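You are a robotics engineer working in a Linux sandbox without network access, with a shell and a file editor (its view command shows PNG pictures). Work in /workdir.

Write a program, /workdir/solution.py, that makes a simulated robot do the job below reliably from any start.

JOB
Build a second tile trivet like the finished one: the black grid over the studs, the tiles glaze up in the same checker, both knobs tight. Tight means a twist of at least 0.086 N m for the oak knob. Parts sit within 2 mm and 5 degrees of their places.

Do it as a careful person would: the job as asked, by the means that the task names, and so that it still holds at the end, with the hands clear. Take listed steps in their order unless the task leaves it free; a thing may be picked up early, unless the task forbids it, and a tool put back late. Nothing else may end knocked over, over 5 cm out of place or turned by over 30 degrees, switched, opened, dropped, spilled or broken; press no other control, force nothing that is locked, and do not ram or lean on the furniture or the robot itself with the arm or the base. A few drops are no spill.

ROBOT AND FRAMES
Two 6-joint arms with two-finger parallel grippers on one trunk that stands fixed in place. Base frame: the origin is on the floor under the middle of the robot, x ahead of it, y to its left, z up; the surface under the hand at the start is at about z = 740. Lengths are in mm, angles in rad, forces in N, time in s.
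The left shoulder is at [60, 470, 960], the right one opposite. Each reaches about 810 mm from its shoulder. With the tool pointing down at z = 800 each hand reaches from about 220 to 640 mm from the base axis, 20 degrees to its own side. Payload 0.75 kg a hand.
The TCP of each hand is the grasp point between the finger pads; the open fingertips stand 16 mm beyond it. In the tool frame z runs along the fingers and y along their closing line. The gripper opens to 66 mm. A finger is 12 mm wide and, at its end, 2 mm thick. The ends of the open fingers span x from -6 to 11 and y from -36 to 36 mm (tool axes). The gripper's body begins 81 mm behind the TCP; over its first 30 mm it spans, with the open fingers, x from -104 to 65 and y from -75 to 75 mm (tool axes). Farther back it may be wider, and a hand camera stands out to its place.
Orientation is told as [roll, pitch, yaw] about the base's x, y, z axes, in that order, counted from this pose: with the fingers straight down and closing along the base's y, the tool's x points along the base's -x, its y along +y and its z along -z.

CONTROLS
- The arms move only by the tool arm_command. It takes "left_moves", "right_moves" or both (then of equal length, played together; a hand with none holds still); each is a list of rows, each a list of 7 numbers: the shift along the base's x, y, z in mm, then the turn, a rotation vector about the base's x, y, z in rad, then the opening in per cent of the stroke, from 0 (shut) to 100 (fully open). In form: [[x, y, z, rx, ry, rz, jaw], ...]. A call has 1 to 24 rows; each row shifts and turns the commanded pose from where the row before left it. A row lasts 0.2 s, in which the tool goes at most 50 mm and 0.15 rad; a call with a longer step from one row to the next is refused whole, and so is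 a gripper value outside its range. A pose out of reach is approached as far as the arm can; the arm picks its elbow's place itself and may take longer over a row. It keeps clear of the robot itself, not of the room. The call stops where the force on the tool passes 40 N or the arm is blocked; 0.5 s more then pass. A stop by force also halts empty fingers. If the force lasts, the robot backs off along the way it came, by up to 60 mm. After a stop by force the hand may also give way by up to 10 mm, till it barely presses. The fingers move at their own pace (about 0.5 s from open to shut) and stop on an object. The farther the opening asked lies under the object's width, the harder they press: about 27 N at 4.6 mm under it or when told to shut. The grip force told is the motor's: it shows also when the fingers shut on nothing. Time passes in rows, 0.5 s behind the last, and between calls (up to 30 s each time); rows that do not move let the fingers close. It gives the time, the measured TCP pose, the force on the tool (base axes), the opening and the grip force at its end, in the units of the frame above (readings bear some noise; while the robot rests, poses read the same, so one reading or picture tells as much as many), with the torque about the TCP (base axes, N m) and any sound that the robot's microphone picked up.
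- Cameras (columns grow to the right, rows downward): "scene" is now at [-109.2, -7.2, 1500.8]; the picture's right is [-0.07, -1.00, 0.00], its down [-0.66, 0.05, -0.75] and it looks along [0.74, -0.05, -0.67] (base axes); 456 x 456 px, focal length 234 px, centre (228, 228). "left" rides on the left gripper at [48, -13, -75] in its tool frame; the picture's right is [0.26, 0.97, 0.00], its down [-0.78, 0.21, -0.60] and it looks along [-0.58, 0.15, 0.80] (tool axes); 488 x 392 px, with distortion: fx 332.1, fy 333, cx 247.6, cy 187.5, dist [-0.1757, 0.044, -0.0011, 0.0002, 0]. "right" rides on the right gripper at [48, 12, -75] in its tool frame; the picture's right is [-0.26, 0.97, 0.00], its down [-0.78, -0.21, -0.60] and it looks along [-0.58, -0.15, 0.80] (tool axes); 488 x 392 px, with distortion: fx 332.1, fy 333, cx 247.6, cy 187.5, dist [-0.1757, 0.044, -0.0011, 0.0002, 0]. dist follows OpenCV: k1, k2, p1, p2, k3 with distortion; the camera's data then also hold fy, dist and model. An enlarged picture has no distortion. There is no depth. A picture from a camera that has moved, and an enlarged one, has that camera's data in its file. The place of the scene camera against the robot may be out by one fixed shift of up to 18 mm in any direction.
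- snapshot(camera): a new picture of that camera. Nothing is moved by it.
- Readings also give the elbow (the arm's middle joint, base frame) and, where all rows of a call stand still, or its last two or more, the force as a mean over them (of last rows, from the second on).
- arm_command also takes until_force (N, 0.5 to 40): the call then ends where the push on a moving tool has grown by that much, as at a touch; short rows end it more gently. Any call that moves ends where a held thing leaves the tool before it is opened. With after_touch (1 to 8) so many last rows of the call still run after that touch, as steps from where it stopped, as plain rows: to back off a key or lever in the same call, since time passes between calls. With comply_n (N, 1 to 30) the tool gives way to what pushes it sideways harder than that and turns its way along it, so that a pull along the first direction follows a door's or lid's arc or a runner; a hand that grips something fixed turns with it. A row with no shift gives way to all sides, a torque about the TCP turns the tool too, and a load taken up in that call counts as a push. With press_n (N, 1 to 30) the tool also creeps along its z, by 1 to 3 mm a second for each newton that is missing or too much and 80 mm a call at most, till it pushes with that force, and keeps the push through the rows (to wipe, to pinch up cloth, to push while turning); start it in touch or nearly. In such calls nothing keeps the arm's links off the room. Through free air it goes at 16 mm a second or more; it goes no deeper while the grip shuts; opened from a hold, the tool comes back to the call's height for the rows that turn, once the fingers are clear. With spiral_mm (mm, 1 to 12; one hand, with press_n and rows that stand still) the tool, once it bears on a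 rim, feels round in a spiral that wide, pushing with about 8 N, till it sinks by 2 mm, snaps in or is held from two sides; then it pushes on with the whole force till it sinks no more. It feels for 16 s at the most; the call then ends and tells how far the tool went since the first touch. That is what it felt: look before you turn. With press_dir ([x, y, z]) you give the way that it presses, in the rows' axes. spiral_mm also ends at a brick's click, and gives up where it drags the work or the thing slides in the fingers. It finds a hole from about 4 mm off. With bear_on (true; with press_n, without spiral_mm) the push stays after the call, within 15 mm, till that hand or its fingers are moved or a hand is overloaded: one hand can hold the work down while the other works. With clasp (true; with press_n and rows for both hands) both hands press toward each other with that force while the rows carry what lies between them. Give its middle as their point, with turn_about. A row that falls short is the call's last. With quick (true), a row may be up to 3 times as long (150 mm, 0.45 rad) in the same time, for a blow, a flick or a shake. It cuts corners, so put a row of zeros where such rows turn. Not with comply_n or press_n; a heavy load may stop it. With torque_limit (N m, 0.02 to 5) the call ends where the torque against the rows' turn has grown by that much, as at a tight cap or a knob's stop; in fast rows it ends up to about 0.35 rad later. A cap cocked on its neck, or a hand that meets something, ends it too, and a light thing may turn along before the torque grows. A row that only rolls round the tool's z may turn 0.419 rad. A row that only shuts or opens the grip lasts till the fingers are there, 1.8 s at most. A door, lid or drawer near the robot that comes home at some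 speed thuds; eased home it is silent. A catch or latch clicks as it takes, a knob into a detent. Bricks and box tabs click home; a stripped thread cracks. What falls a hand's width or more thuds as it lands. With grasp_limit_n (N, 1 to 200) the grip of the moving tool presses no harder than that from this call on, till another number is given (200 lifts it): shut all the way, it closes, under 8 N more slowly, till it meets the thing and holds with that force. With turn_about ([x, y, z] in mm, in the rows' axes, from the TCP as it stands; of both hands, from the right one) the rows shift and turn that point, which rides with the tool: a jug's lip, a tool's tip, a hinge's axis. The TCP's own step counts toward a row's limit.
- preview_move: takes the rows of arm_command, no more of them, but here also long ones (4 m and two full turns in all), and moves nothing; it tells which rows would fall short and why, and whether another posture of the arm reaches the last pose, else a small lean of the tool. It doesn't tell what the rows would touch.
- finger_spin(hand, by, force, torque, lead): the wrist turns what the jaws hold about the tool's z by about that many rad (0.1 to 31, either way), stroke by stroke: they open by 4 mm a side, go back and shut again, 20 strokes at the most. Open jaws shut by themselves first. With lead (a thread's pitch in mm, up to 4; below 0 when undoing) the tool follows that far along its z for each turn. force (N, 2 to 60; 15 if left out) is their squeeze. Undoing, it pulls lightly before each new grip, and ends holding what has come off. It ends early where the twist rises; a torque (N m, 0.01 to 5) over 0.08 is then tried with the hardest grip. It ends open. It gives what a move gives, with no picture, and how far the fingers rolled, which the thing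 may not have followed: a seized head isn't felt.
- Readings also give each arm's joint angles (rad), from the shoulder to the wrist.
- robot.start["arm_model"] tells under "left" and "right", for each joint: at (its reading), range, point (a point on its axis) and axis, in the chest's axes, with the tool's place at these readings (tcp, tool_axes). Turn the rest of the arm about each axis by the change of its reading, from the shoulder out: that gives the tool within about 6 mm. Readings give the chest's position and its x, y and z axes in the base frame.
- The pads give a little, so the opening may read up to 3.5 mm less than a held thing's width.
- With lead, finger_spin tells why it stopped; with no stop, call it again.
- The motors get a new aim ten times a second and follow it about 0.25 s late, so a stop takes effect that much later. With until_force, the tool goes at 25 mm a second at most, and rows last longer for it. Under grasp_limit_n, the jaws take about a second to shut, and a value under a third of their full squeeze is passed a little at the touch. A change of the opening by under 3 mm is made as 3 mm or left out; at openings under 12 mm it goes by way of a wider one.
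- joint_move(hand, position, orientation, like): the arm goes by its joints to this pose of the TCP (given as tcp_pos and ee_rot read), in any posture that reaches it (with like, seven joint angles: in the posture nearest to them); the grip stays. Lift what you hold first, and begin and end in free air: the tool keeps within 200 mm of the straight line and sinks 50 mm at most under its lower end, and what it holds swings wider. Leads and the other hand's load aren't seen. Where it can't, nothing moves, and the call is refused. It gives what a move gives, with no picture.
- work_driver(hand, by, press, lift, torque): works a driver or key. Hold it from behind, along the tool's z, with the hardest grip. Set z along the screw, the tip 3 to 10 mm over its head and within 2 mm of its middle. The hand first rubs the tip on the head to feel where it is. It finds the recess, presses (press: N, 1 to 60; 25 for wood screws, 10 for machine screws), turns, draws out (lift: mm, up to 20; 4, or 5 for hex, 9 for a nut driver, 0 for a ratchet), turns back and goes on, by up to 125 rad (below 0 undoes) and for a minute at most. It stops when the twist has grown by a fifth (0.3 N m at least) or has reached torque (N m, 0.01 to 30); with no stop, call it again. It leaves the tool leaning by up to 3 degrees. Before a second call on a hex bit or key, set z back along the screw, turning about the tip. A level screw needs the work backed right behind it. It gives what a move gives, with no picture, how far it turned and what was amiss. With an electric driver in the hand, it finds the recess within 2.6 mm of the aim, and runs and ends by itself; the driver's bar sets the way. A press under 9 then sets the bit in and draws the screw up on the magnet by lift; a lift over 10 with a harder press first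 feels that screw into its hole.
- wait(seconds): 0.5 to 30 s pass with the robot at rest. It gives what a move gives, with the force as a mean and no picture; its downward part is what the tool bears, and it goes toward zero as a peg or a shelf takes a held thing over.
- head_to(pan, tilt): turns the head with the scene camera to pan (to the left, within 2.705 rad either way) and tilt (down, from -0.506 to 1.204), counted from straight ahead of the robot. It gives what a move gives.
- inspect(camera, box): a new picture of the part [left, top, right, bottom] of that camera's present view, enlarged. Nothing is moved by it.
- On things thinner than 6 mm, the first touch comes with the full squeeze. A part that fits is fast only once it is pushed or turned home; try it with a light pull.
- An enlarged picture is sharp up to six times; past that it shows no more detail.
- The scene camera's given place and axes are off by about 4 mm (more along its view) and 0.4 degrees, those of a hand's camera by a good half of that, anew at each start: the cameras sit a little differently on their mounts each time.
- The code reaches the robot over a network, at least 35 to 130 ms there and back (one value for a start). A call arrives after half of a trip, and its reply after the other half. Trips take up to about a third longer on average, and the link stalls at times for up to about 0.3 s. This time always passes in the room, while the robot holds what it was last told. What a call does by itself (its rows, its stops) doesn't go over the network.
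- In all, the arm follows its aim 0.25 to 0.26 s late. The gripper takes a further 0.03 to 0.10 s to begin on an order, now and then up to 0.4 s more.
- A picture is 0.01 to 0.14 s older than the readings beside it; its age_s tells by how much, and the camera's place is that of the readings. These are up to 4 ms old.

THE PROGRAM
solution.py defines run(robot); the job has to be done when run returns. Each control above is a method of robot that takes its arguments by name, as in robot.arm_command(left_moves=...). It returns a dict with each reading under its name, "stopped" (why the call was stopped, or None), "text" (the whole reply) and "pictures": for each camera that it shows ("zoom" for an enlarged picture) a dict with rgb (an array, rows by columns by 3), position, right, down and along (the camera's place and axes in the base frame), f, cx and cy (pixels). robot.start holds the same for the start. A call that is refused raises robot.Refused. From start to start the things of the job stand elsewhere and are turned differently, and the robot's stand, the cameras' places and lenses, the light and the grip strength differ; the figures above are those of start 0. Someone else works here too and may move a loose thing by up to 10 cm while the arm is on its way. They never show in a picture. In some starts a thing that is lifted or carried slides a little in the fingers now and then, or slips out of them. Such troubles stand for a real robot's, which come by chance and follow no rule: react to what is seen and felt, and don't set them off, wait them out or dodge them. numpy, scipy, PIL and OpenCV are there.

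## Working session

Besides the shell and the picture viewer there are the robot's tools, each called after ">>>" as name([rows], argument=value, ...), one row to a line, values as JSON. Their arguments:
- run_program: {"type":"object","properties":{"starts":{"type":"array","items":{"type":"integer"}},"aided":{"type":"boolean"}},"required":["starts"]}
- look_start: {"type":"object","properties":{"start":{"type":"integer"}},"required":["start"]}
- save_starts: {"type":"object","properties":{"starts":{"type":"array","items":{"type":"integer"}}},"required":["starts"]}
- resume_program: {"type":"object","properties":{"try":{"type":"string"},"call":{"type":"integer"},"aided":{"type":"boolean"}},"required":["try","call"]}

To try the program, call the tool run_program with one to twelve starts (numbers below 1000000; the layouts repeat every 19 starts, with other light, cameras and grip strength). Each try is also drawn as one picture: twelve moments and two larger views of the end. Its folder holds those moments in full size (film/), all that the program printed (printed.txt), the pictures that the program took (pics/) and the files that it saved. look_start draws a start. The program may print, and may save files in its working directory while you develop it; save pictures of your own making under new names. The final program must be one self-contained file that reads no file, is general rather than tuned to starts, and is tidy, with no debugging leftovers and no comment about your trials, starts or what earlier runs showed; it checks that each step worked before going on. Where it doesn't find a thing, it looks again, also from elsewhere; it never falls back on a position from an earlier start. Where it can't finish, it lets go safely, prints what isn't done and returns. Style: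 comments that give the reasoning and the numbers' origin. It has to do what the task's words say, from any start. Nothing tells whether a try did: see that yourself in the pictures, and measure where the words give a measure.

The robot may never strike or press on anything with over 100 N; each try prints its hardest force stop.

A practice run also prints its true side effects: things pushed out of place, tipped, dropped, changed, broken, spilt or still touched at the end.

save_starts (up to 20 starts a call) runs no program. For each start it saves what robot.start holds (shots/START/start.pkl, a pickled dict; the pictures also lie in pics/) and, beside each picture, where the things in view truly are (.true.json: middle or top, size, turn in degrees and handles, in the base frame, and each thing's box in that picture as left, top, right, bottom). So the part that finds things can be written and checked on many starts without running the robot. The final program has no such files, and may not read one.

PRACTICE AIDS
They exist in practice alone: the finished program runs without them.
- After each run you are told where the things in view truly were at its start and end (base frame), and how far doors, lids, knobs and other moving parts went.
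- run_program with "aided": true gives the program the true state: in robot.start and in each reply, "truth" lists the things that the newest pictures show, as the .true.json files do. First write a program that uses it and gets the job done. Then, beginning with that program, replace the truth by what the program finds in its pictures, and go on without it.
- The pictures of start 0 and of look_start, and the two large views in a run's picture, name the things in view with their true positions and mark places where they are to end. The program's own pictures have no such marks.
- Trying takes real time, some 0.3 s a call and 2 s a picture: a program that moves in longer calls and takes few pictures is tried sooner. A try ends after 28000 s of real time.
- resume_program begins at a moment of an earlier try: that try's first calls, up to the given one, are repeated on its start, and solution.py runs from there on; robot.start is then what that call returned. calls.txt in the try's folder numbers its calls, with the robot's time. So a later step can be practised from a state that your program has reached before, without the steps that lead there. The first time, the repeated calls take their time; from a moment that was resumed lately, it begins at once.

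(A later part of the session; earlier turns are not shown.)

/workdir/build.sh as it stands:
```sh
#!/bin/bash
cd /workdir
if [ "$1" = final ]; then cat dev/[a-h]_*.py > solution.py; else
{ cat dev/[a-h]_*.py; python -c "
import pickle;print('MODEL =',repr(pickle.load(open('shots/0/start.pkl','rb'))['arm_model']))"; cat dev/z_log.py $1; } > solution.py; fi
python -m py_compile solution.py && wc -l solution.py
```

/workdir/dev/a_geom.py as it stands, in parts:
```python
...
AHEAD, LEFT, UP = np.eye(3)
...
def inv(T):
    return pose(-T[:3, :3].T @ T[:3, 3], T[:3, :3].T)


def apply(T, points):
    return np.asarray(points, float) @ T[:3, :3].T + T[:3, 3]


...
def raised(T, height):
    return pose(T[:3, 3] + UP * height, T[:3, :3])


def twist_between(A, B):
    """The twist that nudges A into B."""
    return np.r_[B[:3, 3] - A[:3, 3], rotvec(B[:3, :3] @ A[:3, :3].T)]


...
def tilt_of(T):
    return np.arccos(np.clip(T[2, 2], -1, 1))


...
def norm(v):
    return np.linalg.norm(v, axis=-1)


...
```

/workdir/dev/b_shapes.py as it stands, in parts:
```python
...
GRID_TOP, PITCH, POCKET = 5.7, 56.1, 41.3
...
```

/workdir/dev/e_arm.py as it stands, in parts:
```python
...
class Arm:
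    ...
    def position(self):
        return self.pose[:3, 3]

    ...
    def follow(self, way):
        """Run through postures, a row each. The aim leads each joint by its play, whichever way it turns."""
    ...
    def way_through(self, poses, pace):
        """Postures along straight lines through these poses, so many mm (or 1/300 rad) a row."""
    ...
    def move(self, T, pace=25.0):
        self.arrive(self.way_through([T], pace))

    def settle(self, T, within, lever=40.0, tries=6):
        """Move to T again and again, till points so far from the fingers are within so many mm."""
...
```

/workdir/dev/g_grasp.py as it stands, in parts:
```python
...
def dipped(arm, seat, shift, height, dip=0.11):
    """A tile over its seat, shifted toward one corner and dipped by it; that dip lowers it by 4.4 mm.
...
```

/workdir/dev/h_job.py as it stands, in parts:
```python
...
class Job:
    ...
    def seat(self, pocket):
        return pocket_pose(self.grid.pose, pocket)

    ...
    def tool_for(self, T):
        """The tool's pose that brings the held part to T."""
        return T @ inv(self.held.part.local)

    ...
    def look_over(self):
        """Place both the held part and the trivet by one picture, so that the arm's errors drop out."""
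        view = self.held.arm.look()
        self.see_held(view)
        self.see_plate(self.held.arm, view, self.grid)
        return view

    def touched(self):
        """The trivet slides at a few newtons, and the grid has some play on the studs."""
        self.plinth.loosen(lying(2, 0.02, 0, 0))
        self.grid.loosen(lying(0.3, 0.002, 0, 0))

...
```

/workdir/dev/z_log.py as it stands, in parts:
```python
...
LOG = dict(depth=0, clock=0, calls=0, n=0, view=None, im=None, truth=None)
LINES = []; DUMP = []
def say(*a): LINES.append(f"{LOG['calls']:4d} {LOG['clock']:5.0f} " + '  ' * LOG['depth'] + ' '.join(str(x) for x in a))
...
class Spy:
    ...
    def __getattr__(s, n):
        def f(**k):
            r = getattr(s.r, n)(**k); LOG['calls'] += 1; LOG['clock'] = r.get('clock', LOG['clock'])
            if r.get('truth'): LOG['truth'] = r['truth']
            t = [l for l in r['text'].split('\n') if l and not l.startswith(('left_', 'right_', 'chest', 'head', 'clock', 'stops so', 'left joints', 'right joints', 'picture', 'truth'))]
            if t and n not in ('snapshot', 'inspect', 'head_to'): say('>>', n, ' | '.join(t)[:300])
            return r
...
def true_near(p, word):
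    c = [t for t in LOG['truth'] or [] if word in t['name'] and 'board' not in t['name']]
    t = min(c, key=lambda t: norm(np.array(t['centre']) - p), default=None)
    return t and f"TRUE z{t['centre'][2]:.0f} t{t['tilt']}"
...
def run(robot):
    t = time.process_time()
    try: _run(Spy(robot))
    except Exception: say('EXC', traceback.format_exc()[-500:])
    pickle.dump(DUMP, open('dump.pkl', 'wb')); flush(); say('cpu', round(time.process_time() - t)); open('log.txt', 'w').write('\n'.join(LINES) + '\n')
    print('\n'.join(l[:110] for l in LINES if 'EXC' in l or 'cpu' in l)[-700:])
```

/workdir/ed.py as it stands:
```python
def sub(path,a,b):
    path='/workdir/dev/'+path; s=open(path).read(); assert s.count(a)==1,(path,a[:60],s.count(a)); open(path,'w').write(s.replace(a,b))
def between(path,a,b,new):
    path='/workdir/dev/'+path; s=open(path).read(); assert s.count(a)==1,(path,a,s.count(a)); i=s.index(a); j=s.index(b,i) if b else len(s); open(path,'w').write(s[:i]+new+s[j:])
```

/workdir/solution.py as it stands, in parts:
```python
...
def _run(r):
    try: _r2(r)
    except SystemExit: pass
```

```bash
cd /workdir; sed -n '/slide_in/,$p;' runs/034_start0/log.txt | sed 's/  */ /g' | cut -c1-150;  grep " X \|held" runs/034_start0/log.txt | sed 's/  */ /g' | cut -c1-150
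```

```text
 26 480 see green 0.95 d0.9/0.5 held [ 6.7 -0.5 22.4] yaw180.0 tilt170.1
 28 482 see green 0.97 d0.1/0.2 held [ 6.8 -0.6 22.4] yaw179.9 tilt170.2
 29 484 X start mid [-3.6 -2.1 8.9] corner [-4.6 -3.1 -1.1] t8.8 F[ 2. -3. 3.]
 30 484 see green 0.99 d0.0/0.1 held [ 6.8 -0.6 22.4] yaw179.9 tilt170.3
 30 484 X seen mid [-3.7 -2.2 8.9] corner [-4.8 -3.1 -1.1] t8.7 F[ 2. -3. 3.]
 31 485 X 0 mid [-1. 0.2 8. ] corner [-2. -0.8 -2. ] t8.7 F[-14. 14. 0.] err [-0. -3. 6. -0. -5. -2.]
 32 486 X 2 mid [1. 0.7 7.1] corner [-0. -0.3 -3. ] t9.1 F[-18. 18. 4.] err [ 1. -6. 12. -1. -1. -1.]
 33 487 X 4 mid [4. 3.5 7.5] corner [ 3.1 2.3 -2.7] t9.2 F[-19. 17. 6.] err [ 1. -4. 4. -2. 6. -3.]
 34 488 X 6 mid [4.5 3.8 7.2] corner [ 3.6 2.8 -2.7] t8.5 F[ 14. -14. 2.] err [ 1. 2. -10. -3. 14. -2.]
 35 489 X 8 mid [4.6 3.6 7. ] corner [ 3.9 2.6 -2.5] t7.8 F[ 13. -12. 4.] err [ 2. 3. -15. -4. 18. -3.]
 36 490 X 10 mid [3.7 3.2 2.9] corner [ 3. 2.2 -6.2] t6.9 F[ 14. -13. -1.] err [ 2. 3. -6. -5. 7. -5.]
 37 491 X 12 mid [3.7 3.2 2.7] corner [ 3. 2.2 -6.1] t6.3 F[ 15. -14. -1.] err [ 1. 7. -16. -2. 16. -6.]
 38 492 X 14 mid [3.7 3.1 2.1] corner [ 3. 2.2 -6.1] t5.1 F[ 16. -14. -1.] err [ 1. -2. -0. -3. -0. -4.]
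 39 493 X 16 mid [3.7 3.3 1.8] corner [ 3. 2.4 -6.2] t4.7 F[ 14. -12. 1.] err [ 1. 5. -17. -4. 14. -1.]
 40 494 X 18 mid [3.7 3. 1.9] corner [ 3. 2.1 -5.6] t3.7 F[ 15. -14. 1.] err [ 1. 1. -10. -1. 8. -4.]
 41 495 X 20 mid [3.6 3.1 1.8] corner [ 3. 2.2 -5.3] t2.9 F[ 15. -14. -2.] err [ 1. 2. -12. -2. 8. -4.]
 42 496 X 22 mid [3.7 2.9 1.5] corner [ 2.9 2.1 -5.2] t2.0 F[ 14. -12. 1.] err [ 1. 0. -9. -1. 4. -1.]
 43 497 X 24 mid [3.7 2.9 1.3] corner [ 3. 2.1 -5. ] t1.2 F[ 14. -12. -0.] err [ 1. 1. -12. -2. 5. 2.]
 44 498 X 26 mid [3.3 2.5 1. ] corner [ 2.6 1.6 -4.9] t0.4 F[ 14. -12. -1.] err [ 2. -2. -7. -2. 1. -3.]
 45 499 X 28 mid [3.3 2.5 1. ] corner [ 2.6 1.7 -4.6] t0.2 F[ 14. -12. 0.] err [ 1. 3. -17. -3. 11. -1.]
 46 499 see green 1.00 d0.5/0.4 held [ 7.1 -0.6 22.7] yaw179.8 tilt170.6
 46 499 X end mid [ 0.5 -0.5 0.3] corner [-0.7 -0.9 -5.3] t0.4 F[ 14. -12. 0.] TRUE z767 t1
 49 503 see green 0.98 d0.4/0.1 held [ 6.7 -0.6 22.4] yaw179.8 tilt170.6
 54 508 X start mid [-1.6 -1.7 7.4] corner [-2.5 -2.6 -2.5] t8.6 F[-2. 2. -6.]
 55 508 see green 0.99 d0.0/0.1 held [ 6.7 -0.7 22.5] yaw179.8 tilt170.6
 55 508 X seen mid [-1.6 -1.8 7.2] corner [-2.6 -2.8 -2.6] t8.6 F[-2. 2. -6.]
 56 509 X 0 mid [-0.6 -1.1 8. ] corner [-1.6 -2. -1.8] t8.3 F[-6. 5. 2.] err [ 0. -5. -2. 2. -4. 2.]
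 57 510 X 2 mid [0.6 0.8 7.9] corner [-0.4 -0.1 -1.9] t8.4 F[-17. 14. 2.] err [ -1. -11. 9. 1. -6. -1.]
 58 512 X 4 mid [2.5 2.5 8.1] corner [ 1.6 1.4 -1.9] t8.8 F[-20. 18. 5.] err [-1. -9. 3. 3. 5. -5.]
 59 512 X 6 mid [4.1 4. 8.6] corner [ 3.1 3. -1.3] t8.5 F[ 16. -13. 2.] err [-1. -6. -5. 2. 11. -2.]
 60 514 X 8 mid [4.1 4.1 8.2] corner [ 3.3 3. -1.3] t7.8 F[ 14. -13. 3.] err [ -1. -4. -10. 1. 15. -8.]
 61 515 X 10 mid [4. 3.9 7.8] corner [ 3.1 2.9 -1.4] t7.1 F[ 15. -13. 2.] err [ -1. -4. -11. 2. 16. -3.]
 62 516 X 12 mid [4. 3.8 7.4] corner [ 3.1 3. -1.4] t6.4 F[ 13. -12. 2.] err [ -0. -3. -15. 0. 20. 2.]
 63 517 X 14 mid [3.8 3.7 7.1] corner [ 3.1 2.7 -1.4] t5.6 F[ 14. -13. 2.] err [ -0. -5. -11. -0. 17. -4.]
 64 518 X 16 mid [3.8 3.5 6.6] corner [ 3. 2.7 -1.3] t4.6 F[ 12. -12. 2.] err [ -0. -11. -1. 1. 7. -1.]
 65 519 X 18 mid [3.8 3.4 6.1] corner [ 3. 2.6 -1.5] t3.8 F[ 11. -11. 2.] err [ 0. -9. -3. 0. 8. -2.]
 66 520 X 20 mid [3.6 3.3 5.7] corner [ 2.9 2.4 -1.5] t3.1 F[ 12. -12. 0.] err [ -2. -7. -7. 7. 12. -11.]
 67 521 X 22 mid [3.8 3.2 5.2] corner [ 3.1 2.4 -1.6] t2.3 F[ 12. -10. 3.] err [ -1. -5. -11. 3. 13. -4.]
 68 522 X 24 mid [3.1 2.7 3.1] corner [ 2.4 1.9 -3.3] t1.5 F[ 10. -10. -2.] err [-0. -7. -3. 2. 4. -4.]
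 69 523 X 26 mid [2.5 2.7 1.1] corner [ 1.8 1.9 -4.9] t0.6 F[ 14. -14. -2.] err [-1. -6. 2. 1. -4. -5.]
 70 524 X 28 mid [2.5 2.7 0.9] corner [ 1.7 1.9 -4.8] t0.2 F[ 14. -12. -1.] err [ -1. -1. -10. 1. 8. -1.]
 71 524 X 30 mid [2.6 2.7 0.9] corner [ 1.8 2. -4.6] t0.4 F[ 14. -13. -2.] err [ 0. -2. -8. -1. 5. -1.]
 72 524 see green 0.98 d0.4/0.3 held [ 7. -0.6 22.7] yaw179.8 tilt170.8
 72 524 X end mid [ 0.5 -0.5 0.2] corner [-0.6 -0.8 -5.3] t0.5 F[ 14. -13. -2.] TRUE z767 t1
```

```bash
cd /workdir && for d in runs/023_* runs/024_* runs/033_* runs/034_*; do echo $d $(stat -c %y $d/log.txt | cut -c12-19) first $(ls -tr --time-style=+%T -l $d $d/pics | awk 'NF>6{print $6}' | sort | head -1) pics $(ls $d/pics/*.png | wc -l); done; ls runs/034_start0; head -5 runs/034_start0/calls.txt | cut -c1-200; uptime; nproc
```

```text
runs/023_start19 03:15:30 first 00:00:00 pics 137
runs/023_start20 03:15:25 first 00:00:00 pics 222
runs/023_start21 03:18:11 first 00:00:00 pics 171
runs/023_start22 03:17:30 first 00:00:00 pics 176
runs/024_start19 03:37:11 first 00:00:00 pics 97
runs/024_start22 03:35:29 first 00:00:00 pics 103
runs/024_start4 03:35:58 first 00:00:00 pics 95
runs/033_start0 07:31:32 first 00:00:00 pics 231
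runs/033_start1 07:32:27 first 00:00:00 pics 210
runs/033_start2 09:40:39 first 00:00:00 pics 628
runs/033_start3 07:28:07 first 00:00:00 pics 160
runs/034_start0 09:56:42 first 00:00:00 pics 23
calls.txt
d0010.jpg
d0012.jpg
d0014.jpg
d0016.jpg
d0018.jpg
d0020.jpg
d0026.jpg
d0028.jpg
d0030.jpg
d0046.jpg
d0049.jpg
d0055.jpg
d0072.jpg
dump.pkl
film
film.png
log.txt
pics
printed.txt
solution.py
1 1.2 s head_to
2 1.3 s snapshot
3 2.9 s joint_move
4 4.6 s joint_move
5 4.7 s inspect
 09:57:42 up 10:57,  0 users,  load average: 0.02, 0.06, 0.07
2
```

```bash
cd /workdir && python - <<'E'
from ed import *
sub('z_log.py',"            r = getattr(s.r, n)(**k);","            if LOG['calls'] > LOG.get('most', 1000) or time.process_time() - T0 > LOG.get('cpu', 500): say('CAPPED'); raise SystemExit\n            r = getattr(s.r, n)(**k);")
sub('z_log.py',"LINES = []; DUMP = []","LINES = []; DUMP = []; T0 = time.process_time()")
sub('z_log.py',"    except Exception: say('EXC'","    except SystemExit: pass\n    except Exception: say('EXC'")
sub('z_log.py',"if 'EXC' in l or 'cpu' in l","if 'EXC' in l or 'cpu' in l or 'CAPPED' in l")
E
cat > dev/x_slide.py <<'E'
G = GRID_TOP
VAR = {'A': (.11, -2.5, 2.5, [(5, G + .5, .11), (3, 0, .06), (1, -3, 0)]),
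       'B': (.13, -4, 3.5, [(-4, G - 2, .13), (3, G - 3, .13), (2, 0, .06), (1, -3, 0)]),
       'C': (.11, -4, 2.5, [(-3, G - 1, .11), (4, G - 1.5, .11), (3, 0, .06), (1, -3, 0)]),
       'D': (.13, -5, 3.5, [(-5, G - 4, .13), (2, G - 5, .13), (0, -3, 0)])}
LOG['k'] = 0; LOG['most'] = 560
def slide_in(s, seat):
    arm = s.held.arm
    def stage(*place): return s.tool_for(dipped(arm, s.grid.pose @ seat, *place))
    LOG['k'] += 1; names = ('ABCD' * 9)[LOG['k'] % 4:][:7]
    for n, v in enumerate(names):
        dip, sh, h, rest = VAR[v]
        arm.move(stage(sh, G + 10, dip), 12)
        if n == 0: s.look_over()
        P0 = s.grid.position.copy(); H0 = s.piece.local.copy()
        arm.settle(stage(sh, G + h, dip), 1.3)
        way = arm.way_through([stage(*p) for p in rest], 2)
        s.held = s.held._replace(goal=None)
        arm.follow(way); F = arm.force
        corner = np.copysign((1, 1, 0), -apply(inv(s.grid.pose @ seat), arm.pivots[1])) + UP
        B = inv(s.grid.pose @ seat) @ s.piece.pose
        s.touched(); s.look_over(); L = inv(s.grid.pose @ seat) @ s.piece.pose; d = twist_between(H0, s.piece.local)
        say('X', v, arm.side[0], seat[:2, 3].round(), f"read {(B[:3,3]*corner).round(1)} seen {(L[:3,3]*corner).round(1)} t{np.degrees(tilt_of(L)):.1f} push {norm(s.grid.position-P0):.1f} slid {norm(d[:3]):.1f}/{np.degrees(norm(d[3:])):.1f} F{F.round()}", true_near(s.piece.position, ' tile'))
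        if n >= 3 and L[2, 3] < 3.5: return
        arm.move(raised(arm.pose, 13), 5)
Job.slide_in = slide_in
def stop(s): raise SystemExit
Job.screw_knob = stop
E
./build.sh dev/x_slide.py
```

```text
2128 solution.py
```

>>> run_program(starts=[0,1,2,6,7,8,9,10], aided=true)

```text
start 0: the program ran to its end; ended at 1087 s after 561 calls; force stops 0; side effects: none; picture: runs/035_start0/film.png
truly, at the start (base frame, mm): bare oak plinth middle [530.0, 25.0, 758.0], turned -90.0 degrees; black tile grid middle [435.0, -271.0, 764.0], turned -88.0 degrees; green tile middle [450.0, 355.0, 756.0], turned -89.0 degrees; cream tile middle [421.0, 211.0, 754.0], turned -174.0 degrees; green tile middle [457.0, 282.0, 756.0], turned -82.0 degrees; cream tile middle [537.0, 214.0, 756.0], turned -81.0 degrees; green tile middle [524.0, 362.0, 756.0], turned -86.0 degrees; cream tile middle [530.0, 288.0, 756.0], turned -88.0 degrees; green tile middle [604.0, 294.0, 756.0], turned -85.0 degrees; cream tile middle [610.0, 220.0, 756.0], turned -87.0 degrees; green tile middle [598.0, 368.0, 756.0], turned -83.0 degrees; oak knob middle [367.0, -406.0, 765.0], turned -88.0 degrees; oak knob middle [465.0, -475.0, 756.0], turned -131.0 degrees; tile board middle [530.0, 288.0, 744.0], turned -85.0 degrees; grid board middle [435.0, -271.0, 750.0], turned -88.0 degrees; finished tile trivet middle [788.0, 142.0, 769.0], turned -84.0 degrees
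truly, at the end (base frame, mm): bare oak plinth middle [441.0, 4.0, 758.0], turned -86.0 degrees; black tile grid middle [440.0, 3.0, 762.0], turned 94.0 degrees; green tile middle [381.0, 56.0, 766.0], turned 94.0 degrees; cream tile middle [437.0, 60.0, 766.0], turned -86.0 degrees; green tile middle [441.0, 4.0, 766.0], turned -86.0 degrees; cream tile middle [497.0, 7.0, 766.0], turned 4.0 degrees; green tile middle [493.0, 64.0, 766.0], turned -86.0 degrees; cream tile middle [384.0, 0.0, 766.0], turned 94.0 degrees; green tile middle [506.0, -42.0, 772.0], turned -86.0 degrees; cream tile middle [444.0, -52.0, 766.0], turned -176.0 degrees; green tile middle [388.0, -56.0, 766.0], turned -86.0 degrees; oak knob middle [367.0, -417.0, 765.0], turned -89.0 degrees; oak knob middle [465.0, -475.0, 756.0], turned -131.0 degrees; grid board middle [437.0, -283.0, 750.0], turned -89.0 degrees; tile board middle [530.0, 288.0, 744.0], turned -85.0 degrees; finished tile trivet middle [788.0, 142.0, 769.0], turned -84.0 degrees
 561  1087     CAPPED
 561  1087 cpu 89

start 1: the program ran to its end; ended at 1063 s after 561 calls; force stops 0; side effects: none; picture: runs/035_start1/film.png
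truly, at the start (base frame, mm): bare oak plinth middle [480.0, 20.0, 758.0], turned -98.0 degrees; black tile grid middle [476.0, -300.0, 764.0], turned -89.0 degrees; green tile middle [426.0, 379.0, 756.0], turned -94.0 degrees; cream tile middle [426.0, 231.0, 756.0], turned -89.0 degrees; green tile middle [426.0, 305.0, 756.0], turned -87.0 degrees; cream tile middle [500.0, 231.0, 756.0], turned -86.0 degrees; green tile middle [500.0, 379.0, 756.0], turned -91.0 degrees; cream tile middle [500.0, 305.0, 756.0], turned -93.0 degrees; green tile middle [589.0, 306.0, 756.0], turned -7.0 degrees; cream tile middle [574.0, 231.0, 756.0], turned -92.0 degrees; green tile middle [574.0, 379.0, 756.0], turned -88.0 degrees; oak knob middle [405.0, -433.0, 765.0], turned -89.0 degrees; oak knob middle [340.0, -455.0, 756.0], turned 175.0 degrees; tile board middle [500.0, 305.0, 744.0], turned -90.0 degrees; grid board middle [476.0, -300.0, 750.0], turned -89.0 degrees
truly, at the end (base frame, mm): bare oak plinth middle [437.0, -21.0, 758.0], turned -84.0 degrees; black tile grid middle [437.0, -21.0, 762.0], turned 96.0 degrees; green tile middle [487.0, 40.0, 766.0], turned -84.0 degrees; cream tile middle [431.0, 35.0, 766.0], turned -174.0 degrees; green tile middle [437.0, -21.0, 766.0], turned 6.0 degrees; cream tile middle [381.0, -27.0, 766.0], turned -175.0 degrees; green tile middle [376.0, 29.0, 766.0], turned 95.0 degrees; cream tile middle [493.0, -16.0, 766.0], turned 6.0 degrees; green tile middle [499.0, -71.0, 766.0], turned 5.0 degrees; cream tile middle [442.0, -76.0, 766.0], turned 5.0 degrees; green tile middle [386.0, -82.0, 766.0], turned -84.0 degrees; oak knob middle [406.0, -437.0, 765.0], turned -90.0 degrees; oak knob middle [340.0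, -455.0, 756.0], turned 175.0 degrees; grid board middle [477.0, -304.0, 750.0], turned -90.0 degrees; tile board middle [500.0, 305.0, 744.0], turned -90.0 degrees
 561  1063   CAPPED
 561  1063 cpu 76

start 2: the program ran to its end; ended at 1157 s after 421 calls; force stops 0; side effects: none; picture: runs/035_start2/film.png
truly, at the start (base frame, mm): bare oak plinth middle [494.0, -73.0, 758.0], turned -89.0 degrees; black tile grid middle [385.0, -376.0, 764.0], turned -89.0 degrees; green tile middle [355.0, 258.0, 756.0], turned 30.0 degrees; cream tile middle [342.0, 105.0, 755.0], turned 83.0 degrees; green tile middle [380.0, 187.0, 756.0], turned -85.0 degrees; cream tile middle [456.0, 115.0, 756.0], turned -84.0 degrees; green tile middle [452.0, 263.0, 756.0], turned -89.0 degrees; cream tile middle [454.0, 189.0, 756.0], turned -91.0 degrees; green tile middle [528.0, 191.0, 756.0], turned -88.0 degrees; cream tile middle [557.0, 127.0, 756.0], turned 73.0 degrees; green tile middle [526.0, 265.0, 756.0], turned -86.0 degrees; oak knob middle [314.0, -509.0, 765.0], turned -89.0 degrees; oak knob middle [477.0, -572.0, 756.0], turned 93.0 degrees; tile board middle [454.0, 189.0, 744.0], turned -88.0 degrees; grid board middle [385.0, -376.0, 750.0], turned -89.0 degrees
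truly, at the end (base frame, mm): bare oak plinth middle [353.0, -85.0, 758.0], turned -90.0 degrees; black tile grid middle [353.0, -85.0, 762.0], turned 89.0 degrees; green tile middle [410.0, -30.0, 766.0], turned 89.0 degrees; cream tile middle [342.0, 105.0, 754.0], turned 83.0 degrees; green tile middle [297.0, -28.0, 766.0], turned 90.0 degrees; cream tile middle [297.0, -84.0, 766.0], turned -90.0 degrees; green tile middle [414.0, 207.0, 756.0], turned -94.0 degrees; cream tile middle [354.0, -28.0, 766.0], turned 179.0 degrees; green tile middle [528.0, 191.0, 756.0], turned -88.0 degrees; cream tile middle [557.0, 127.0, 756.0], turned 73.0 degrees; green tile middle [526.0, 265.0, 756.0], turned -86.0 degrees; oak knob middle [314.0, -509.0, 765.0], turned -89.0 degrees; oak knob middle [477.0, -572.0, 756.0], turned 93.0 degrees; grid board middle [385.0, -376.0, 750.0], turned -89.0 degrees; tile board middle [454.0, 189.0, 744.0], turned -88.0 degrees
Starting over from a new look: a part is not where it was
Starting over from a new look: a tile does not lie flat in its pocket
 421  1157   CAPPED
 421  1157 cpu 503

start 6: the program ran to its end; ended at 1280 s after 561 calls; force stops 0; side effects: none; picture: runs/035_start6/film.png
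truly, at the start (base frame, mm): bare oak plinth middle [427.0, 39.0, 758.0], turned 147.0 degrees; black tile grid middle [416.0, -273.0, 764.0], turned -94.0 degrees; green tile middle [376.0, 379.0, 756.0], turned -94.0 degrees; cream tile middle [376.0, 231.0, 756.0], turned -89.0 degrees; green tile middle [376.0, 305.0, 756.0], turned -87.0 degrees; cream tile middle [450.0, 231.0, 756.0], turned -86.0 degrees; green tile middle [450.0, 379.0, 756.0], turned -91.0 degrees; cream tile middle [450.0, 305.0, 756.0], turned -93.0 degrees; green tile middle [524.0, 305.0, 756.0], turned -90.0 degrees; cream tile middle [574.0, 242.0, 753.0], turned -21.0 degrees; green tile middle [524.0, 379.0, 756.0], turned -88.0 degrees; oak knob middle [295.0, -434.0, 756.0], turned -91.0 degrees; oak knob middle [400.0, -465.0, 756.0], turned 80.0 degrees; tile board middle [450.0, 305.0, 744.0], turned -90.0 degrees; grid board middle [416.0, -273.0, 750.0], turned -94.0 degrees
truly, at the end (base frame, mm): bare oak plinth middle [389.0, -5.0, 758.0], turned 91.0 degrees; black tile grid middle [389.0, -5.0, 762.0], turned 91.0 degrees; green tile middle [447.0, -59.0, 766.0], turned 1.0 degrees; cream tile middle [333.0, -6.0, 766.0], turned -179.0 degrees; green tile middle [444.0, 52.0, 766.0], turned 91.0 degrees; cream tile middle [446.0, -4.0, 766.0], turned -89.0 degrees; green tile middle [332.0, 50.0, 766.0], turned -89.0 degrees; cream tile middle [388.0, 51.0, 766.0], turned 91.0 degrees; green tile middle [334.0, -62.0, 766.0], turned -89.0 degrees; cream tile middle [575.0, 242.0, 753.0], turned -21.0 degrees; green tile middle [389.0, -5.0, 766.0], turned -89.0 degrees; oak knob middle [295.0, -434.0, 756.0], turned -91.0 degrees; oak knob middle [400.0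, -465.0, 756.0], turned 80.0 degrees; grid board middle [417.0, -286.0, 750.0], turned -92.0 degrees; tile board middle [450.0, 305.0, 744.0], turned -90.0 degrees; red napkin middle [619.0, -509.0, 758.0], its own corners [[614.0, -594.0, 741.0], [532.0, -475.0, 741.0], [562.0, -463.0, 741.0], [718.0, -476.0, 741.0]], 29% lying open
Starting over from a new look: no tile for a free pocket is in view and in reach
 561  1280   CAPPED
 561  1280 cpu 278

start 7: the program ran to its end; ended at 1266 s after 561 calls; force stops 0; side effects: none; picture: runs/035_start7/film.png
truly, at the start (base frame, mm): bare oak plinth middle [457.0, 83.0, 758.0], turned -173.0 degrees; black tile grid middle [396.0, -237.0, 764.0], turned -87.0 degrees; green tile middle [338.0, 423.0, 756.0], turned 169.0 degrees; cream tile middle [328.0, 275.0, 753.0], turned -13.0 degrees; green tile middle [360.0, 343.0, 756.0], turned 1.0 degrees; cream tile middle [447.0, 284.0, 756.0], turned -84.0 degrees; green tile middle [443.0, 432.0, 756.0], turned -89.0 degrees; cream tile middle [435.0, 352.0, 756.0], turned 51.0 degrees; green tile middle [519.0, 360.0, 756.0], turned -88.0 degrees; cream tile middle [544.0, 298.0, 756.0], turned 22.0 degrees; green tile middle [517.0, 434.0, 756.0], turned -86.0 degrees; oak knob middle [329.0, -372.0, 765.0], turned -87.0 degrees; oak knob middle [459.0, -403.0, 756.0], turned 90.0 degrees; tile board middle [445.0, 358.0, 744.0], turned -88.0 degrees; grid board middle [396.0, -237.0, 750.0], turned -87.0 degrees; blue t-shirt middle [648.0, 654.0, 784.0], its own corners (two of the hem, then the upper outer ends) [[759.0, 658.0, 743.0], [645.0, 655.0, 741.0], [748.0, 725.0, 741.0], [723.0, 595.0, 741.0]], the middle of its top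 edge [525.0, 686.0, 743.0], 12% lying open
truly, at the end (base frame, mm): bare oak plinth middle [359.0, 50.0, 758.0], turned 90.0 degrees; black tile grid middle [358.0, 51.0, 762.0], turned 90.0 degrees; green tile middle [414.0, -6.0, 766.0], turned 180.0 degrees; cream tile middle [328.0, 275.0, 753.0], turned -12.0 degrees; green tile middle [302.0, -5.0, 766.0], turned -90.0 degrees; cream tile middle [359.0, 107.0, 766.0], turned -90.0 degrees; green tile middle [359.0, 51.0, 766.0], turned 0.0 degrees; cream tile middle [302.0, 51.0, 766.0], turned 0.0 degrees; green tile middle [415.0, 106.0, 766.0], turned 180.0 degrees; cream tile middle [415.0, 50.0, 766.0], turned -90.0 degrees; green tile middle [303.0, 107.0, 766.0], turned -90.0 degrees; oak knob middle [329.0, -372.0, 765.0], turned -87.0 degrees; oak knob middle [459.0, -403.0, 756.0], turned 90.0 degrees; tile board middle [445.0, 358.0, 744.0], turned -88.0 degrees; grid board middle [396.0, -237.0, 750.0], turned -87.0 degrees
Starting over from a new look: no tile for a free pocket is in view and in reach
 561  1266   CAPPED
 561  1266 cpu 326

start 8: the program ran to its end; ended at 1016 s after 561 calls; force stops 0; side effects: trivet cream4 is still touched; picture: runs/035_start8/film.png
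truly, at the start (base frame, mm): bare oak plinth middle [446.0, 62.0, 758.0], turned 9.0 degrees; black tile grid middle [421.0, -251.0, 764.0], turned -89.0 degrees; green tile middle [370.0, 406.0, 756.0], turned 117.0 degrees; cream tile middle [381.0, 263.0, 756.0], turned -107.0 degrees; green tile middle [403.0, 337.0, 756.0], turned -78.0 degrees; cream tile middle [488.0, 276.0, 756.0], turned -77.0 degrees; green tile middle [464.0, 422.0, 756.0], turned -82.0 degrees; cream tile middle [476.0, 349.0, 756.0], turned -84.0 degrees; green tile middle [549.0, 361.0, 756.0], turned -81.0 degrees; cream tile middle [561.0, 288.0, 756.0], turned -83.0 degrees; green tile middle [537.0, 434.0, 756.0], turned -79.0 degrees; oak knob middle [296.0, -416.0, 756.0], turned -67.0 degrees; oak knob middle [466.0, -414.0, 756.0], turned 169.0 degrees; tile board middle [476.0, 349.0, 744.0], turned -81.0 degrees; grid board middle [421.0, -251.0, 750.0], turned -89.0 degrees
truly, at the end (base frame, mm): bare oak plinth middle [371.0, 32.0, 758.0], turned -93.0 degrees; black tile grid middle [371.0, 31.0, 762.0], turned 87.0 degrees; green tile middle [312.0, -21.0, 766.0], turned -3.0 degrees; green tile middle [430.0, 84.0, 766.0], turned 177.0 degrees; cream tile middle [315.0, 35.0, 766.0], turned 177.0 degrees; green tile middle [318.0, 91.0, 766.0], turned 177.0 degrees; cream tile middle [374.0, 88.0, 766.0], turned -93.0 degrees; cream tile middle [366.0, -23.0, 775.0], turned -94.0 degrees; green tile middle [371.0, 32.0, 766.0], turned 87.0 degrees; oak knob middle [296.0, -416.0, 756.0], turned -67.0 degrees; oak knob middle [466.0, -414.0, 756.0], turned 169.0 degrees; grid board middle [421.0, -251.0, 750.0], turned -89.0 degrees; tile board middle [476.0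, 349.0, 744.0], turned -81.0 degrees; finished tile trivet middle [745.0, 52.0, 769.0], turned -75.0 degrees
Starting over from a new look: a tile does not lie flat in its pocket
 561  1016   CAPPED
 561  1016 cpu 78

start 9: the program ran to its end; ended at 911 s after 487 calls; force stops 0; side effects: none; picture: runs/035_start9/film.png
truly, at the start (base frame, mm): bare oak plinth middle [484.0, 72.0, 758.0], turned -86.0 degrees; black tile grid middle [386.0, -225.0, 764.0], turned -89.0 degrees; green tile middle [386.0, 435.0, 756.0], turned -98.0 degrees; cream tile middle [375.0, 288.0, 756.0], turned -93.0 degrees; green tile middle [381.0, 362.0, 756.0], turned -91.0 degrees; cream tile middle [449.0, 282.0, 756.0], turned -90.0 degrees; green tile middle [460.0, 430.0, 756.0], turned -95.0 degrees; cream tile middle [455.0, 356.0, 756.0], turned -97.0 degrees; green tile middle [528.0, 350.0, 756.0], turned -94.0 degrees; cream tile middle [592.0, 299.0, 747.0], turned -98.0 degrees; green tile middle [534.0, 424.0, 756.0], turned -92.0 degrees; oak knob middle [316.0, -359.0, 765.0], turned -89.0 degrees; oak knob middle [444.0, -422.0, 756.0], turned -172.0 degrees; grid board middle [386.0, -225.0, 750.0], turned -89.0 degrees; tile board middle [455.0, 356.0, 744.0], turned -94.0 degrees
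truly, at the end (base frame, mm): bare oak plinth middle [376.0, 50.0, 758.0], turned -91.0 degrees; black tile grid middle [377.0, 50.0, 762.0], turned 89.0 degrees; green tile middle [432.0, -8.0, 766.0], turned -91.0 degrees; cream tile middle [433.0, 49.0, 766.0], turned 89.0 degrees; green tile middle [319.0, -5.0, 766.0], turned 179.0 degrees; cream tile middle [377.0, 106.0, 766.0], turned -91.0 degrees; green tile middle [376.0, 50.0, 766.0], turned 179.0 degrees; cream tile middle [320.0, 51.0, 766.0], turned 179.0 degrees; green tile middle [434.0, 105.0, 766.0], turned 179.0 degrees; cream tile middle [375.0, -6.0, 766.0], turned -91.0 degrees; green tile middle [321.0, 108.0, 766.0], turned 179.0 degrees; oak knob middle [316.0, -359.0, 765.0], turned -89.0 degrees; oak knob middle [444.0, -422.0, 756.0], turned -172.0 degrees; tile board middle [455.0, 356.0, 744.0], turned -94.0 degrees; grid board middle [386.0, -225.0, 750.0], turned -89.0 degrees
 487   896 cpu 98

start 10: the program ran to its end; ended at 1440 s after 550 calls; force stops 0; side effects: none; picture: runs/035_start10/film.png
truly, at the start (base frame, mm): bare oak plinth middle [470.0, 74.0, 758.0], turned -2.0 degrees; black tile grid middle [416.0, -195.0, 764.0], turned -87.0 degrees; green tile middle [388.0, 436.0, 756.0], turned -100.0 degrees; cream tile middle [329.0, 298.0, 754.0], turned -82.0 degrees; green tile middle [381.0, 363.0, 756.0], turned -93.0 degrees; cream tile middle [447.0, 281.0, 756.0], turned -92.0 degrees; green tile middle [462.0, 429.0, 756.0], turned -97.0 degrees; cream tile middle [454.0, 355.0, 756.0], turned -99.0 degrees; green tile middle [528.0, 347.0, 756.0], turned -96.0 degrees; cream tile middle [561.0, 271.0, 755.0], turned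 66.0 degrees; green tile middle [535.0, 421.0, 756.0], turned -94.0 degrees; oak knob middle [350.0, -330.0, 765.0], turned -87.0 degrees; oak knob middle [333.0, -422.0, 756.0], turned 35.0 degrees; tile board middle [454.0, 355.0, 744.0], turned -96.0 degrees; grid board middle [416.0, -195.0, 750.0], turned -87.0 degrees
truly, at the end (base frame, mm): bare oak plinth middle [366.0, 78.0, 758.0], turned -90.0 degrees; black tile grid middle [367.0, 77.0, 762.0], turned 90.0 degrees; green tile middle [424.0, 21.0, 766.0], turned -90.0 degrees; cream tile middle [423.0, 77.0, 766.0], turned -179.0 degrees; green tile middle [311.0, 21.0, 766.0], turned 90.0 degrees; cream tile middle [366.0, 134.0, 766.0], turned -90.0 degrees; green tile middle [310.0, 134.0, 766.0], turned -179.0 degrees; cream tile middle [311.0, 77.0, 766.0], turned -90.0 degrees; green tile middle [367.0, 78.0, 766.0], turned 1.0 degrees; cream tile middle [561.0, 271.0, 755.0], turned 66.0 degrees; green tile middle [422.0, 134.0, 766.0], turned -90.0 degrees; oak knob middle [350.0, -331.0, 765.0], turned -87.0 degrees; oak knob middle [333.0, -422.0, 756.0], turned 35.0 degrees; tile board middle [454.0, 355.0, 744.0], turned -96.0 degrees; grid board middle [416.0, -196.0, 750.0], turned -87.0 degrees; finished tile trivet middle [745.0, 27.0, 769.0], turned -104.0 degrees
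Starting over from a new look: no tile for a free pocket is in view and in reach
Starting over from a new look: no tile for a free pocket is in view and in reach
 550  1440   CAPPED
 550  1440 cpu 507
```

```bash
cd /workdir; cat > xs.py <<'E'
import sys,glob,re,numpy as np,collections
R=collections.defaultdict(list)
for d in sorted(glob.glob(f'runs/{sys.argv[1]}_*')):
    for l in open(d+'/log.txt'):
        if ' X ' in l:
            l=re.sub(r'\s+',' ',l); v=l.split(' X ')[1][0]
            f=lambda k: np.array(l.split(k+' [')[1].split(']')[0].split(),float)
            seen=f('seen'); read=f('read'); push=float(l.split('push ')[1].split()[0]); sl=[float(x) for x in l.split('slid ')[1].split()[0].split('/')]
            ok=seen[2]<3.5; R[v].append((ok,push,*sl))
            if not ok: print(d[-7:],l[:150])
for v in sorted(R):
    a=np.array(R[v]); print(v,len(a),'fail',int((1-a[:,0]).sum()),'push',a[:,1].mean().round(1),'slid',a[:,2:].mean(0).round(1),a[:,2:].max(0))
E
python xs.py 035
```

```text
_start0  119 247 X A l [56. 56.] read [3.6 5.4 4.5] seen [3.6 4.4 4.9] t1.2 push 1.3 slid 0.1/0.1 F[ 9. -12. 3.] TRUE z772 t0 
_start0  273 538 X B l [0. 0.] read [2.2 1.1 3.2] seen [0.7 1. 3.8] t0.4 push 1.6 slid 0.6/0.2 F[ 7. -7. 4.] TRUE z762 t0 
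_start0  280 551 X C l [0. 0.] read [2.6 3. 3.6] seen [0.7 1.1 3.9] t0.6 push 2.2 slid 0.1/0.1 F[ 8. -7. 5.] TRUE z762 t0 
_start0  295 579 X A l [0. 0.] read [4.7 3.9 6.6] seen [5.7 5.2 7.1] t1.0 push 1.1 slid 0.1/0.1 F[ 12. -11. 2.] TRUE z772 t1 
_start0  402 774 X A r [ 0. -56.] read [5.6 4.5 5.3] seen [8. 6.3 6.1] t0.9 push 2.0 slid 0.1/0.2 F[14. 13. 1.] TRUE z772 t1 
_start0  466 897 X A r [-56. -0.] read [5.1 3.9 5.4] seen [3.2 1.4 5.4] t0.5 push 2.6 slid 0.1/0.2 F[10. 9. 4.] TRUE z772 t2 
_start0  543 1055 X C r [-56. -56.] read [4.9 5.7 6.1] seen [4.5 5.2 4.5] t1.2 push 0.2 slid 0.1/0.0 F[12. 12. -0.] TRUE z772 t1 
_start1  154 280 X A l [56. 0.] read [5.1 5.9 5.9] seen [4.7 5.2 5.8] t1.1 push 0.2 slid 0.0/0.2 F[ 9. -13. 0.] TRUE z772 t2 
_start1  194 355 X A l [-0. 56.] read [5.3 3.9 5.6] seen [5.3 5.2 6.2] t1.2 push 0.8 slid 0.3/0.3 F[ 9. -14. 2.] TRUE z772 t2 
_start1  228 420 X A l [ 56. -56.] read [1.5 4. 5.2] seen [-0.8 2.1 6. ] t1.0 push 1.6 slid 0.3/0.7 F[ 10. -10. 2.] TRUE z772 t2 
_start1  287 539 X A l [0. 0.] read [4.1 3.1 6.2] seen [2.2 2.2 6.6] t1.3 push 2.0 slid 0.1/0.2 F[ 11. -12. 2.] TRUE z762 t0 
_start1  400 740 X A r [ 0. -56.] read [3.3 4.1 5.6] seen [3.6 3.8 5.9] t1.1 push 0.3 slid 0.1/0.3 F[12. 10. 0.] TRUE z772 t1 
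_start1  415 768 X C r [ 0. -56.] read [5.7 4.8 5. ] seen [4.9 4.2 5.7] t1.2 push 0.8 slid 0.1/0.2 F[11. 9. 1.] TRUE z772 t1 
_start1  550 1042 X A r [-56. -56.] read [5.1 4. 6.3] seen [4.2 4.7 7.7] t1.0 push 0.8 slid 0.0/0.2 F[10. 10. 1.] TRUE z772 t3 
start10  350 803 X A l [-56. 56.] read [4.1 6.3 5.5] seen [3.9 5.1 5.6] t0.8 push 0.3 slid 0.2/0.3 F[ 6. -12. 3.] TRUE z772 t3 
start10  419 941 X A l [-56. -56.] read [6.2 4.7 6.3] seen [4.2 3.8 6.4] t1.2 push 1.7 slid 0.1/0.4 F[ 10. -11. 2.] TRUE z773 t2 
_start2  165 460 X A l [56. 56.] read [4.4 6.2 5.8] seen [3.9 6.2 5.6] t1.1 push 0.4 slid 0.1/0.4 F[ 5. -12. 2.] TRUE z773 t3 
_start2  210 546 X A l [56. -0.] read [2.5 4.1 5.2] seen [1.9 3.1 5.6] t1.0 push 0.8 slid 0.0/0.1 F[ 7. -10. 3.] TRUE z772 t2 
_start2  250 613 X A l [-0. 56.] read [5.8 4.4 5.6] seen [4.3 3.4 5.7] t1.1 push 1.2 slid 0.1/0.1 F[ 7. -13. 1.] TRUE z772 t1 
_start2  362 994 X A l [ 56. -56.] read [2.5 4.4 5.5] seen [2.9 3.9 5.9] t1.2 push 0.2 slid 0.1/0.1 F[ 10. -11. -2.] TRUE z772 t1 
_start6  260 678 X A l [-0. 56.] read [1.8 3. 4.1] seen [0.9 0.9 3.8] t0.5 push 1.9 slid 0.0/0.1 F[ 3. -6. 5.] TRUE z770 t1 
_start6  363 874 X A l [0. 0.] read [4.4 3.6 4.2] seen [4.3 2.5 4.5] t0.8 push 1.0 slid 0.1/0.2 F[ 9. -12. 2.] TRUE z762 t0 
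_start6  394 929 X C l [-56. 56.] read [4.9 4.3 4.1] seen [4.7 4.6 3.8] t0.6 push 0.9 slid 0.1/0.1 F[ 7. -12. 1.] TRUE z773 t6 
_start6  448 1029 X A l [ 0. -56.] read [3.9 4.5 4.5] seen [4.7 4.5 5.6] t1.0 push 0.3 slid 0.1/0.2 F[ 11. -10. 1.] TRUE z772 t1 
_start7  198 538 X A l [56. -0.] read [2.1 2.2 4. ] seen [0.5 0.6 4.2] t0.2 push 1.6 slid 0.1/0.1 F[ 4. -5. 7.] TRUE z770 t1 
_start7  433 954 X A l [ 0. -56.] read [5.5 4.2 5.9] seen [3.8 3.2 6. ] t1.0 push 1.6 slid 0.1/0.3 F[ 11. -11. 2.] TRUE z772 t2 
_start7  492 1054 X B l [-56. -56.] read [ 1.7 -3.4 3.6] seen [ 1.4 -2.5 5.2] t1.1 push 0.6 slid 1.4/0.5 F[ 4. -2. 15.] TRUE z771 t2 
_start8  333 612 X A l [0. 0.] read [5.7 4.1 7.8] seen [5.7 4.1 5. ] t1.1 push 0.0 slid 2.1/1.1 F[ 8. -10. 2.] TRUE z772 t1 
_start8  411 758 X A l [ 0. -56.] read [3.9 4.2 5.8] seen [4.1 4.8 6. ] t1.1 push 0.2 slid 0.1/0.1 F[ 9. -10. 3.] TRUE z774 t6 
_start8  535 976 X C l [-56. 0.] read [6.2 5. 5.7] seen [5.5 4.6 5.6] t1.1 push 0.9 slid 0.0/0.0 F[ 9. -12. 0.] TRUE z772 t1 
_start8  556 1009 X A l [-56. 0.] read [4. 2.2 5.8] seen [4.1 2.8 5.5] t1.1 push 0.1 slid 0.1/0.1 F[ 8. -13. 1.] TRUE z772 t1 
_start9  107 227 X A l [56. 56.] read [6.9 5.6 4.5] seen [6.9 5.1 3.8] t0.9 push 0.2 slid 0.3/0.4 F[ 6. -9. 2.] TRUE z772 t2 
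_start9  211 415 X A l [ 56. -56.] read [5.3 5.4 5.4] seen [3.3 4.4 6. ] t0.8 push 1.0 slid 0.4/0.7 F[ 10. -10. 2.] TRUE z772 t2 
_start9  304 584 X C l [-56. 56.] read [3.5 5. 5.2] seen [2.3 3.7 5.2] t0.7 push 1.3 slid 0.4/0.5 F[ 6. -14. 0.] TRUE z772 t1 
_start9  316 609 X A l [-56. 56.] read [4.8 6.1 5.9] seen [4. 5.8 5.3] t1.0 push 0.3 slid 0.2/0.1 F[ 6. -12. 5.] TRUE z772 t2 
_start9  349 676 X A l [ 0. -56.] read [2.2 3. 4.2] seen [1.1 1. 4.4] t0.2 push 1.5 slid 0.1/0.1 F[ 9. -8. 4.] TRUE z770 t1 
A 64 fail 28 push 1.3 slid [0.2 0.2] [2.1 1.1]
B 72 fail 2 push 1.2 slid [0.2 0.2] [1.4 0.7]
C 64 fail 6 push 1.4 slid [0.1 0.2] [0.8 0.8]
D 65 fail 0 push 0.9 slid [0.2 0.2] [3.6 0.7]
```

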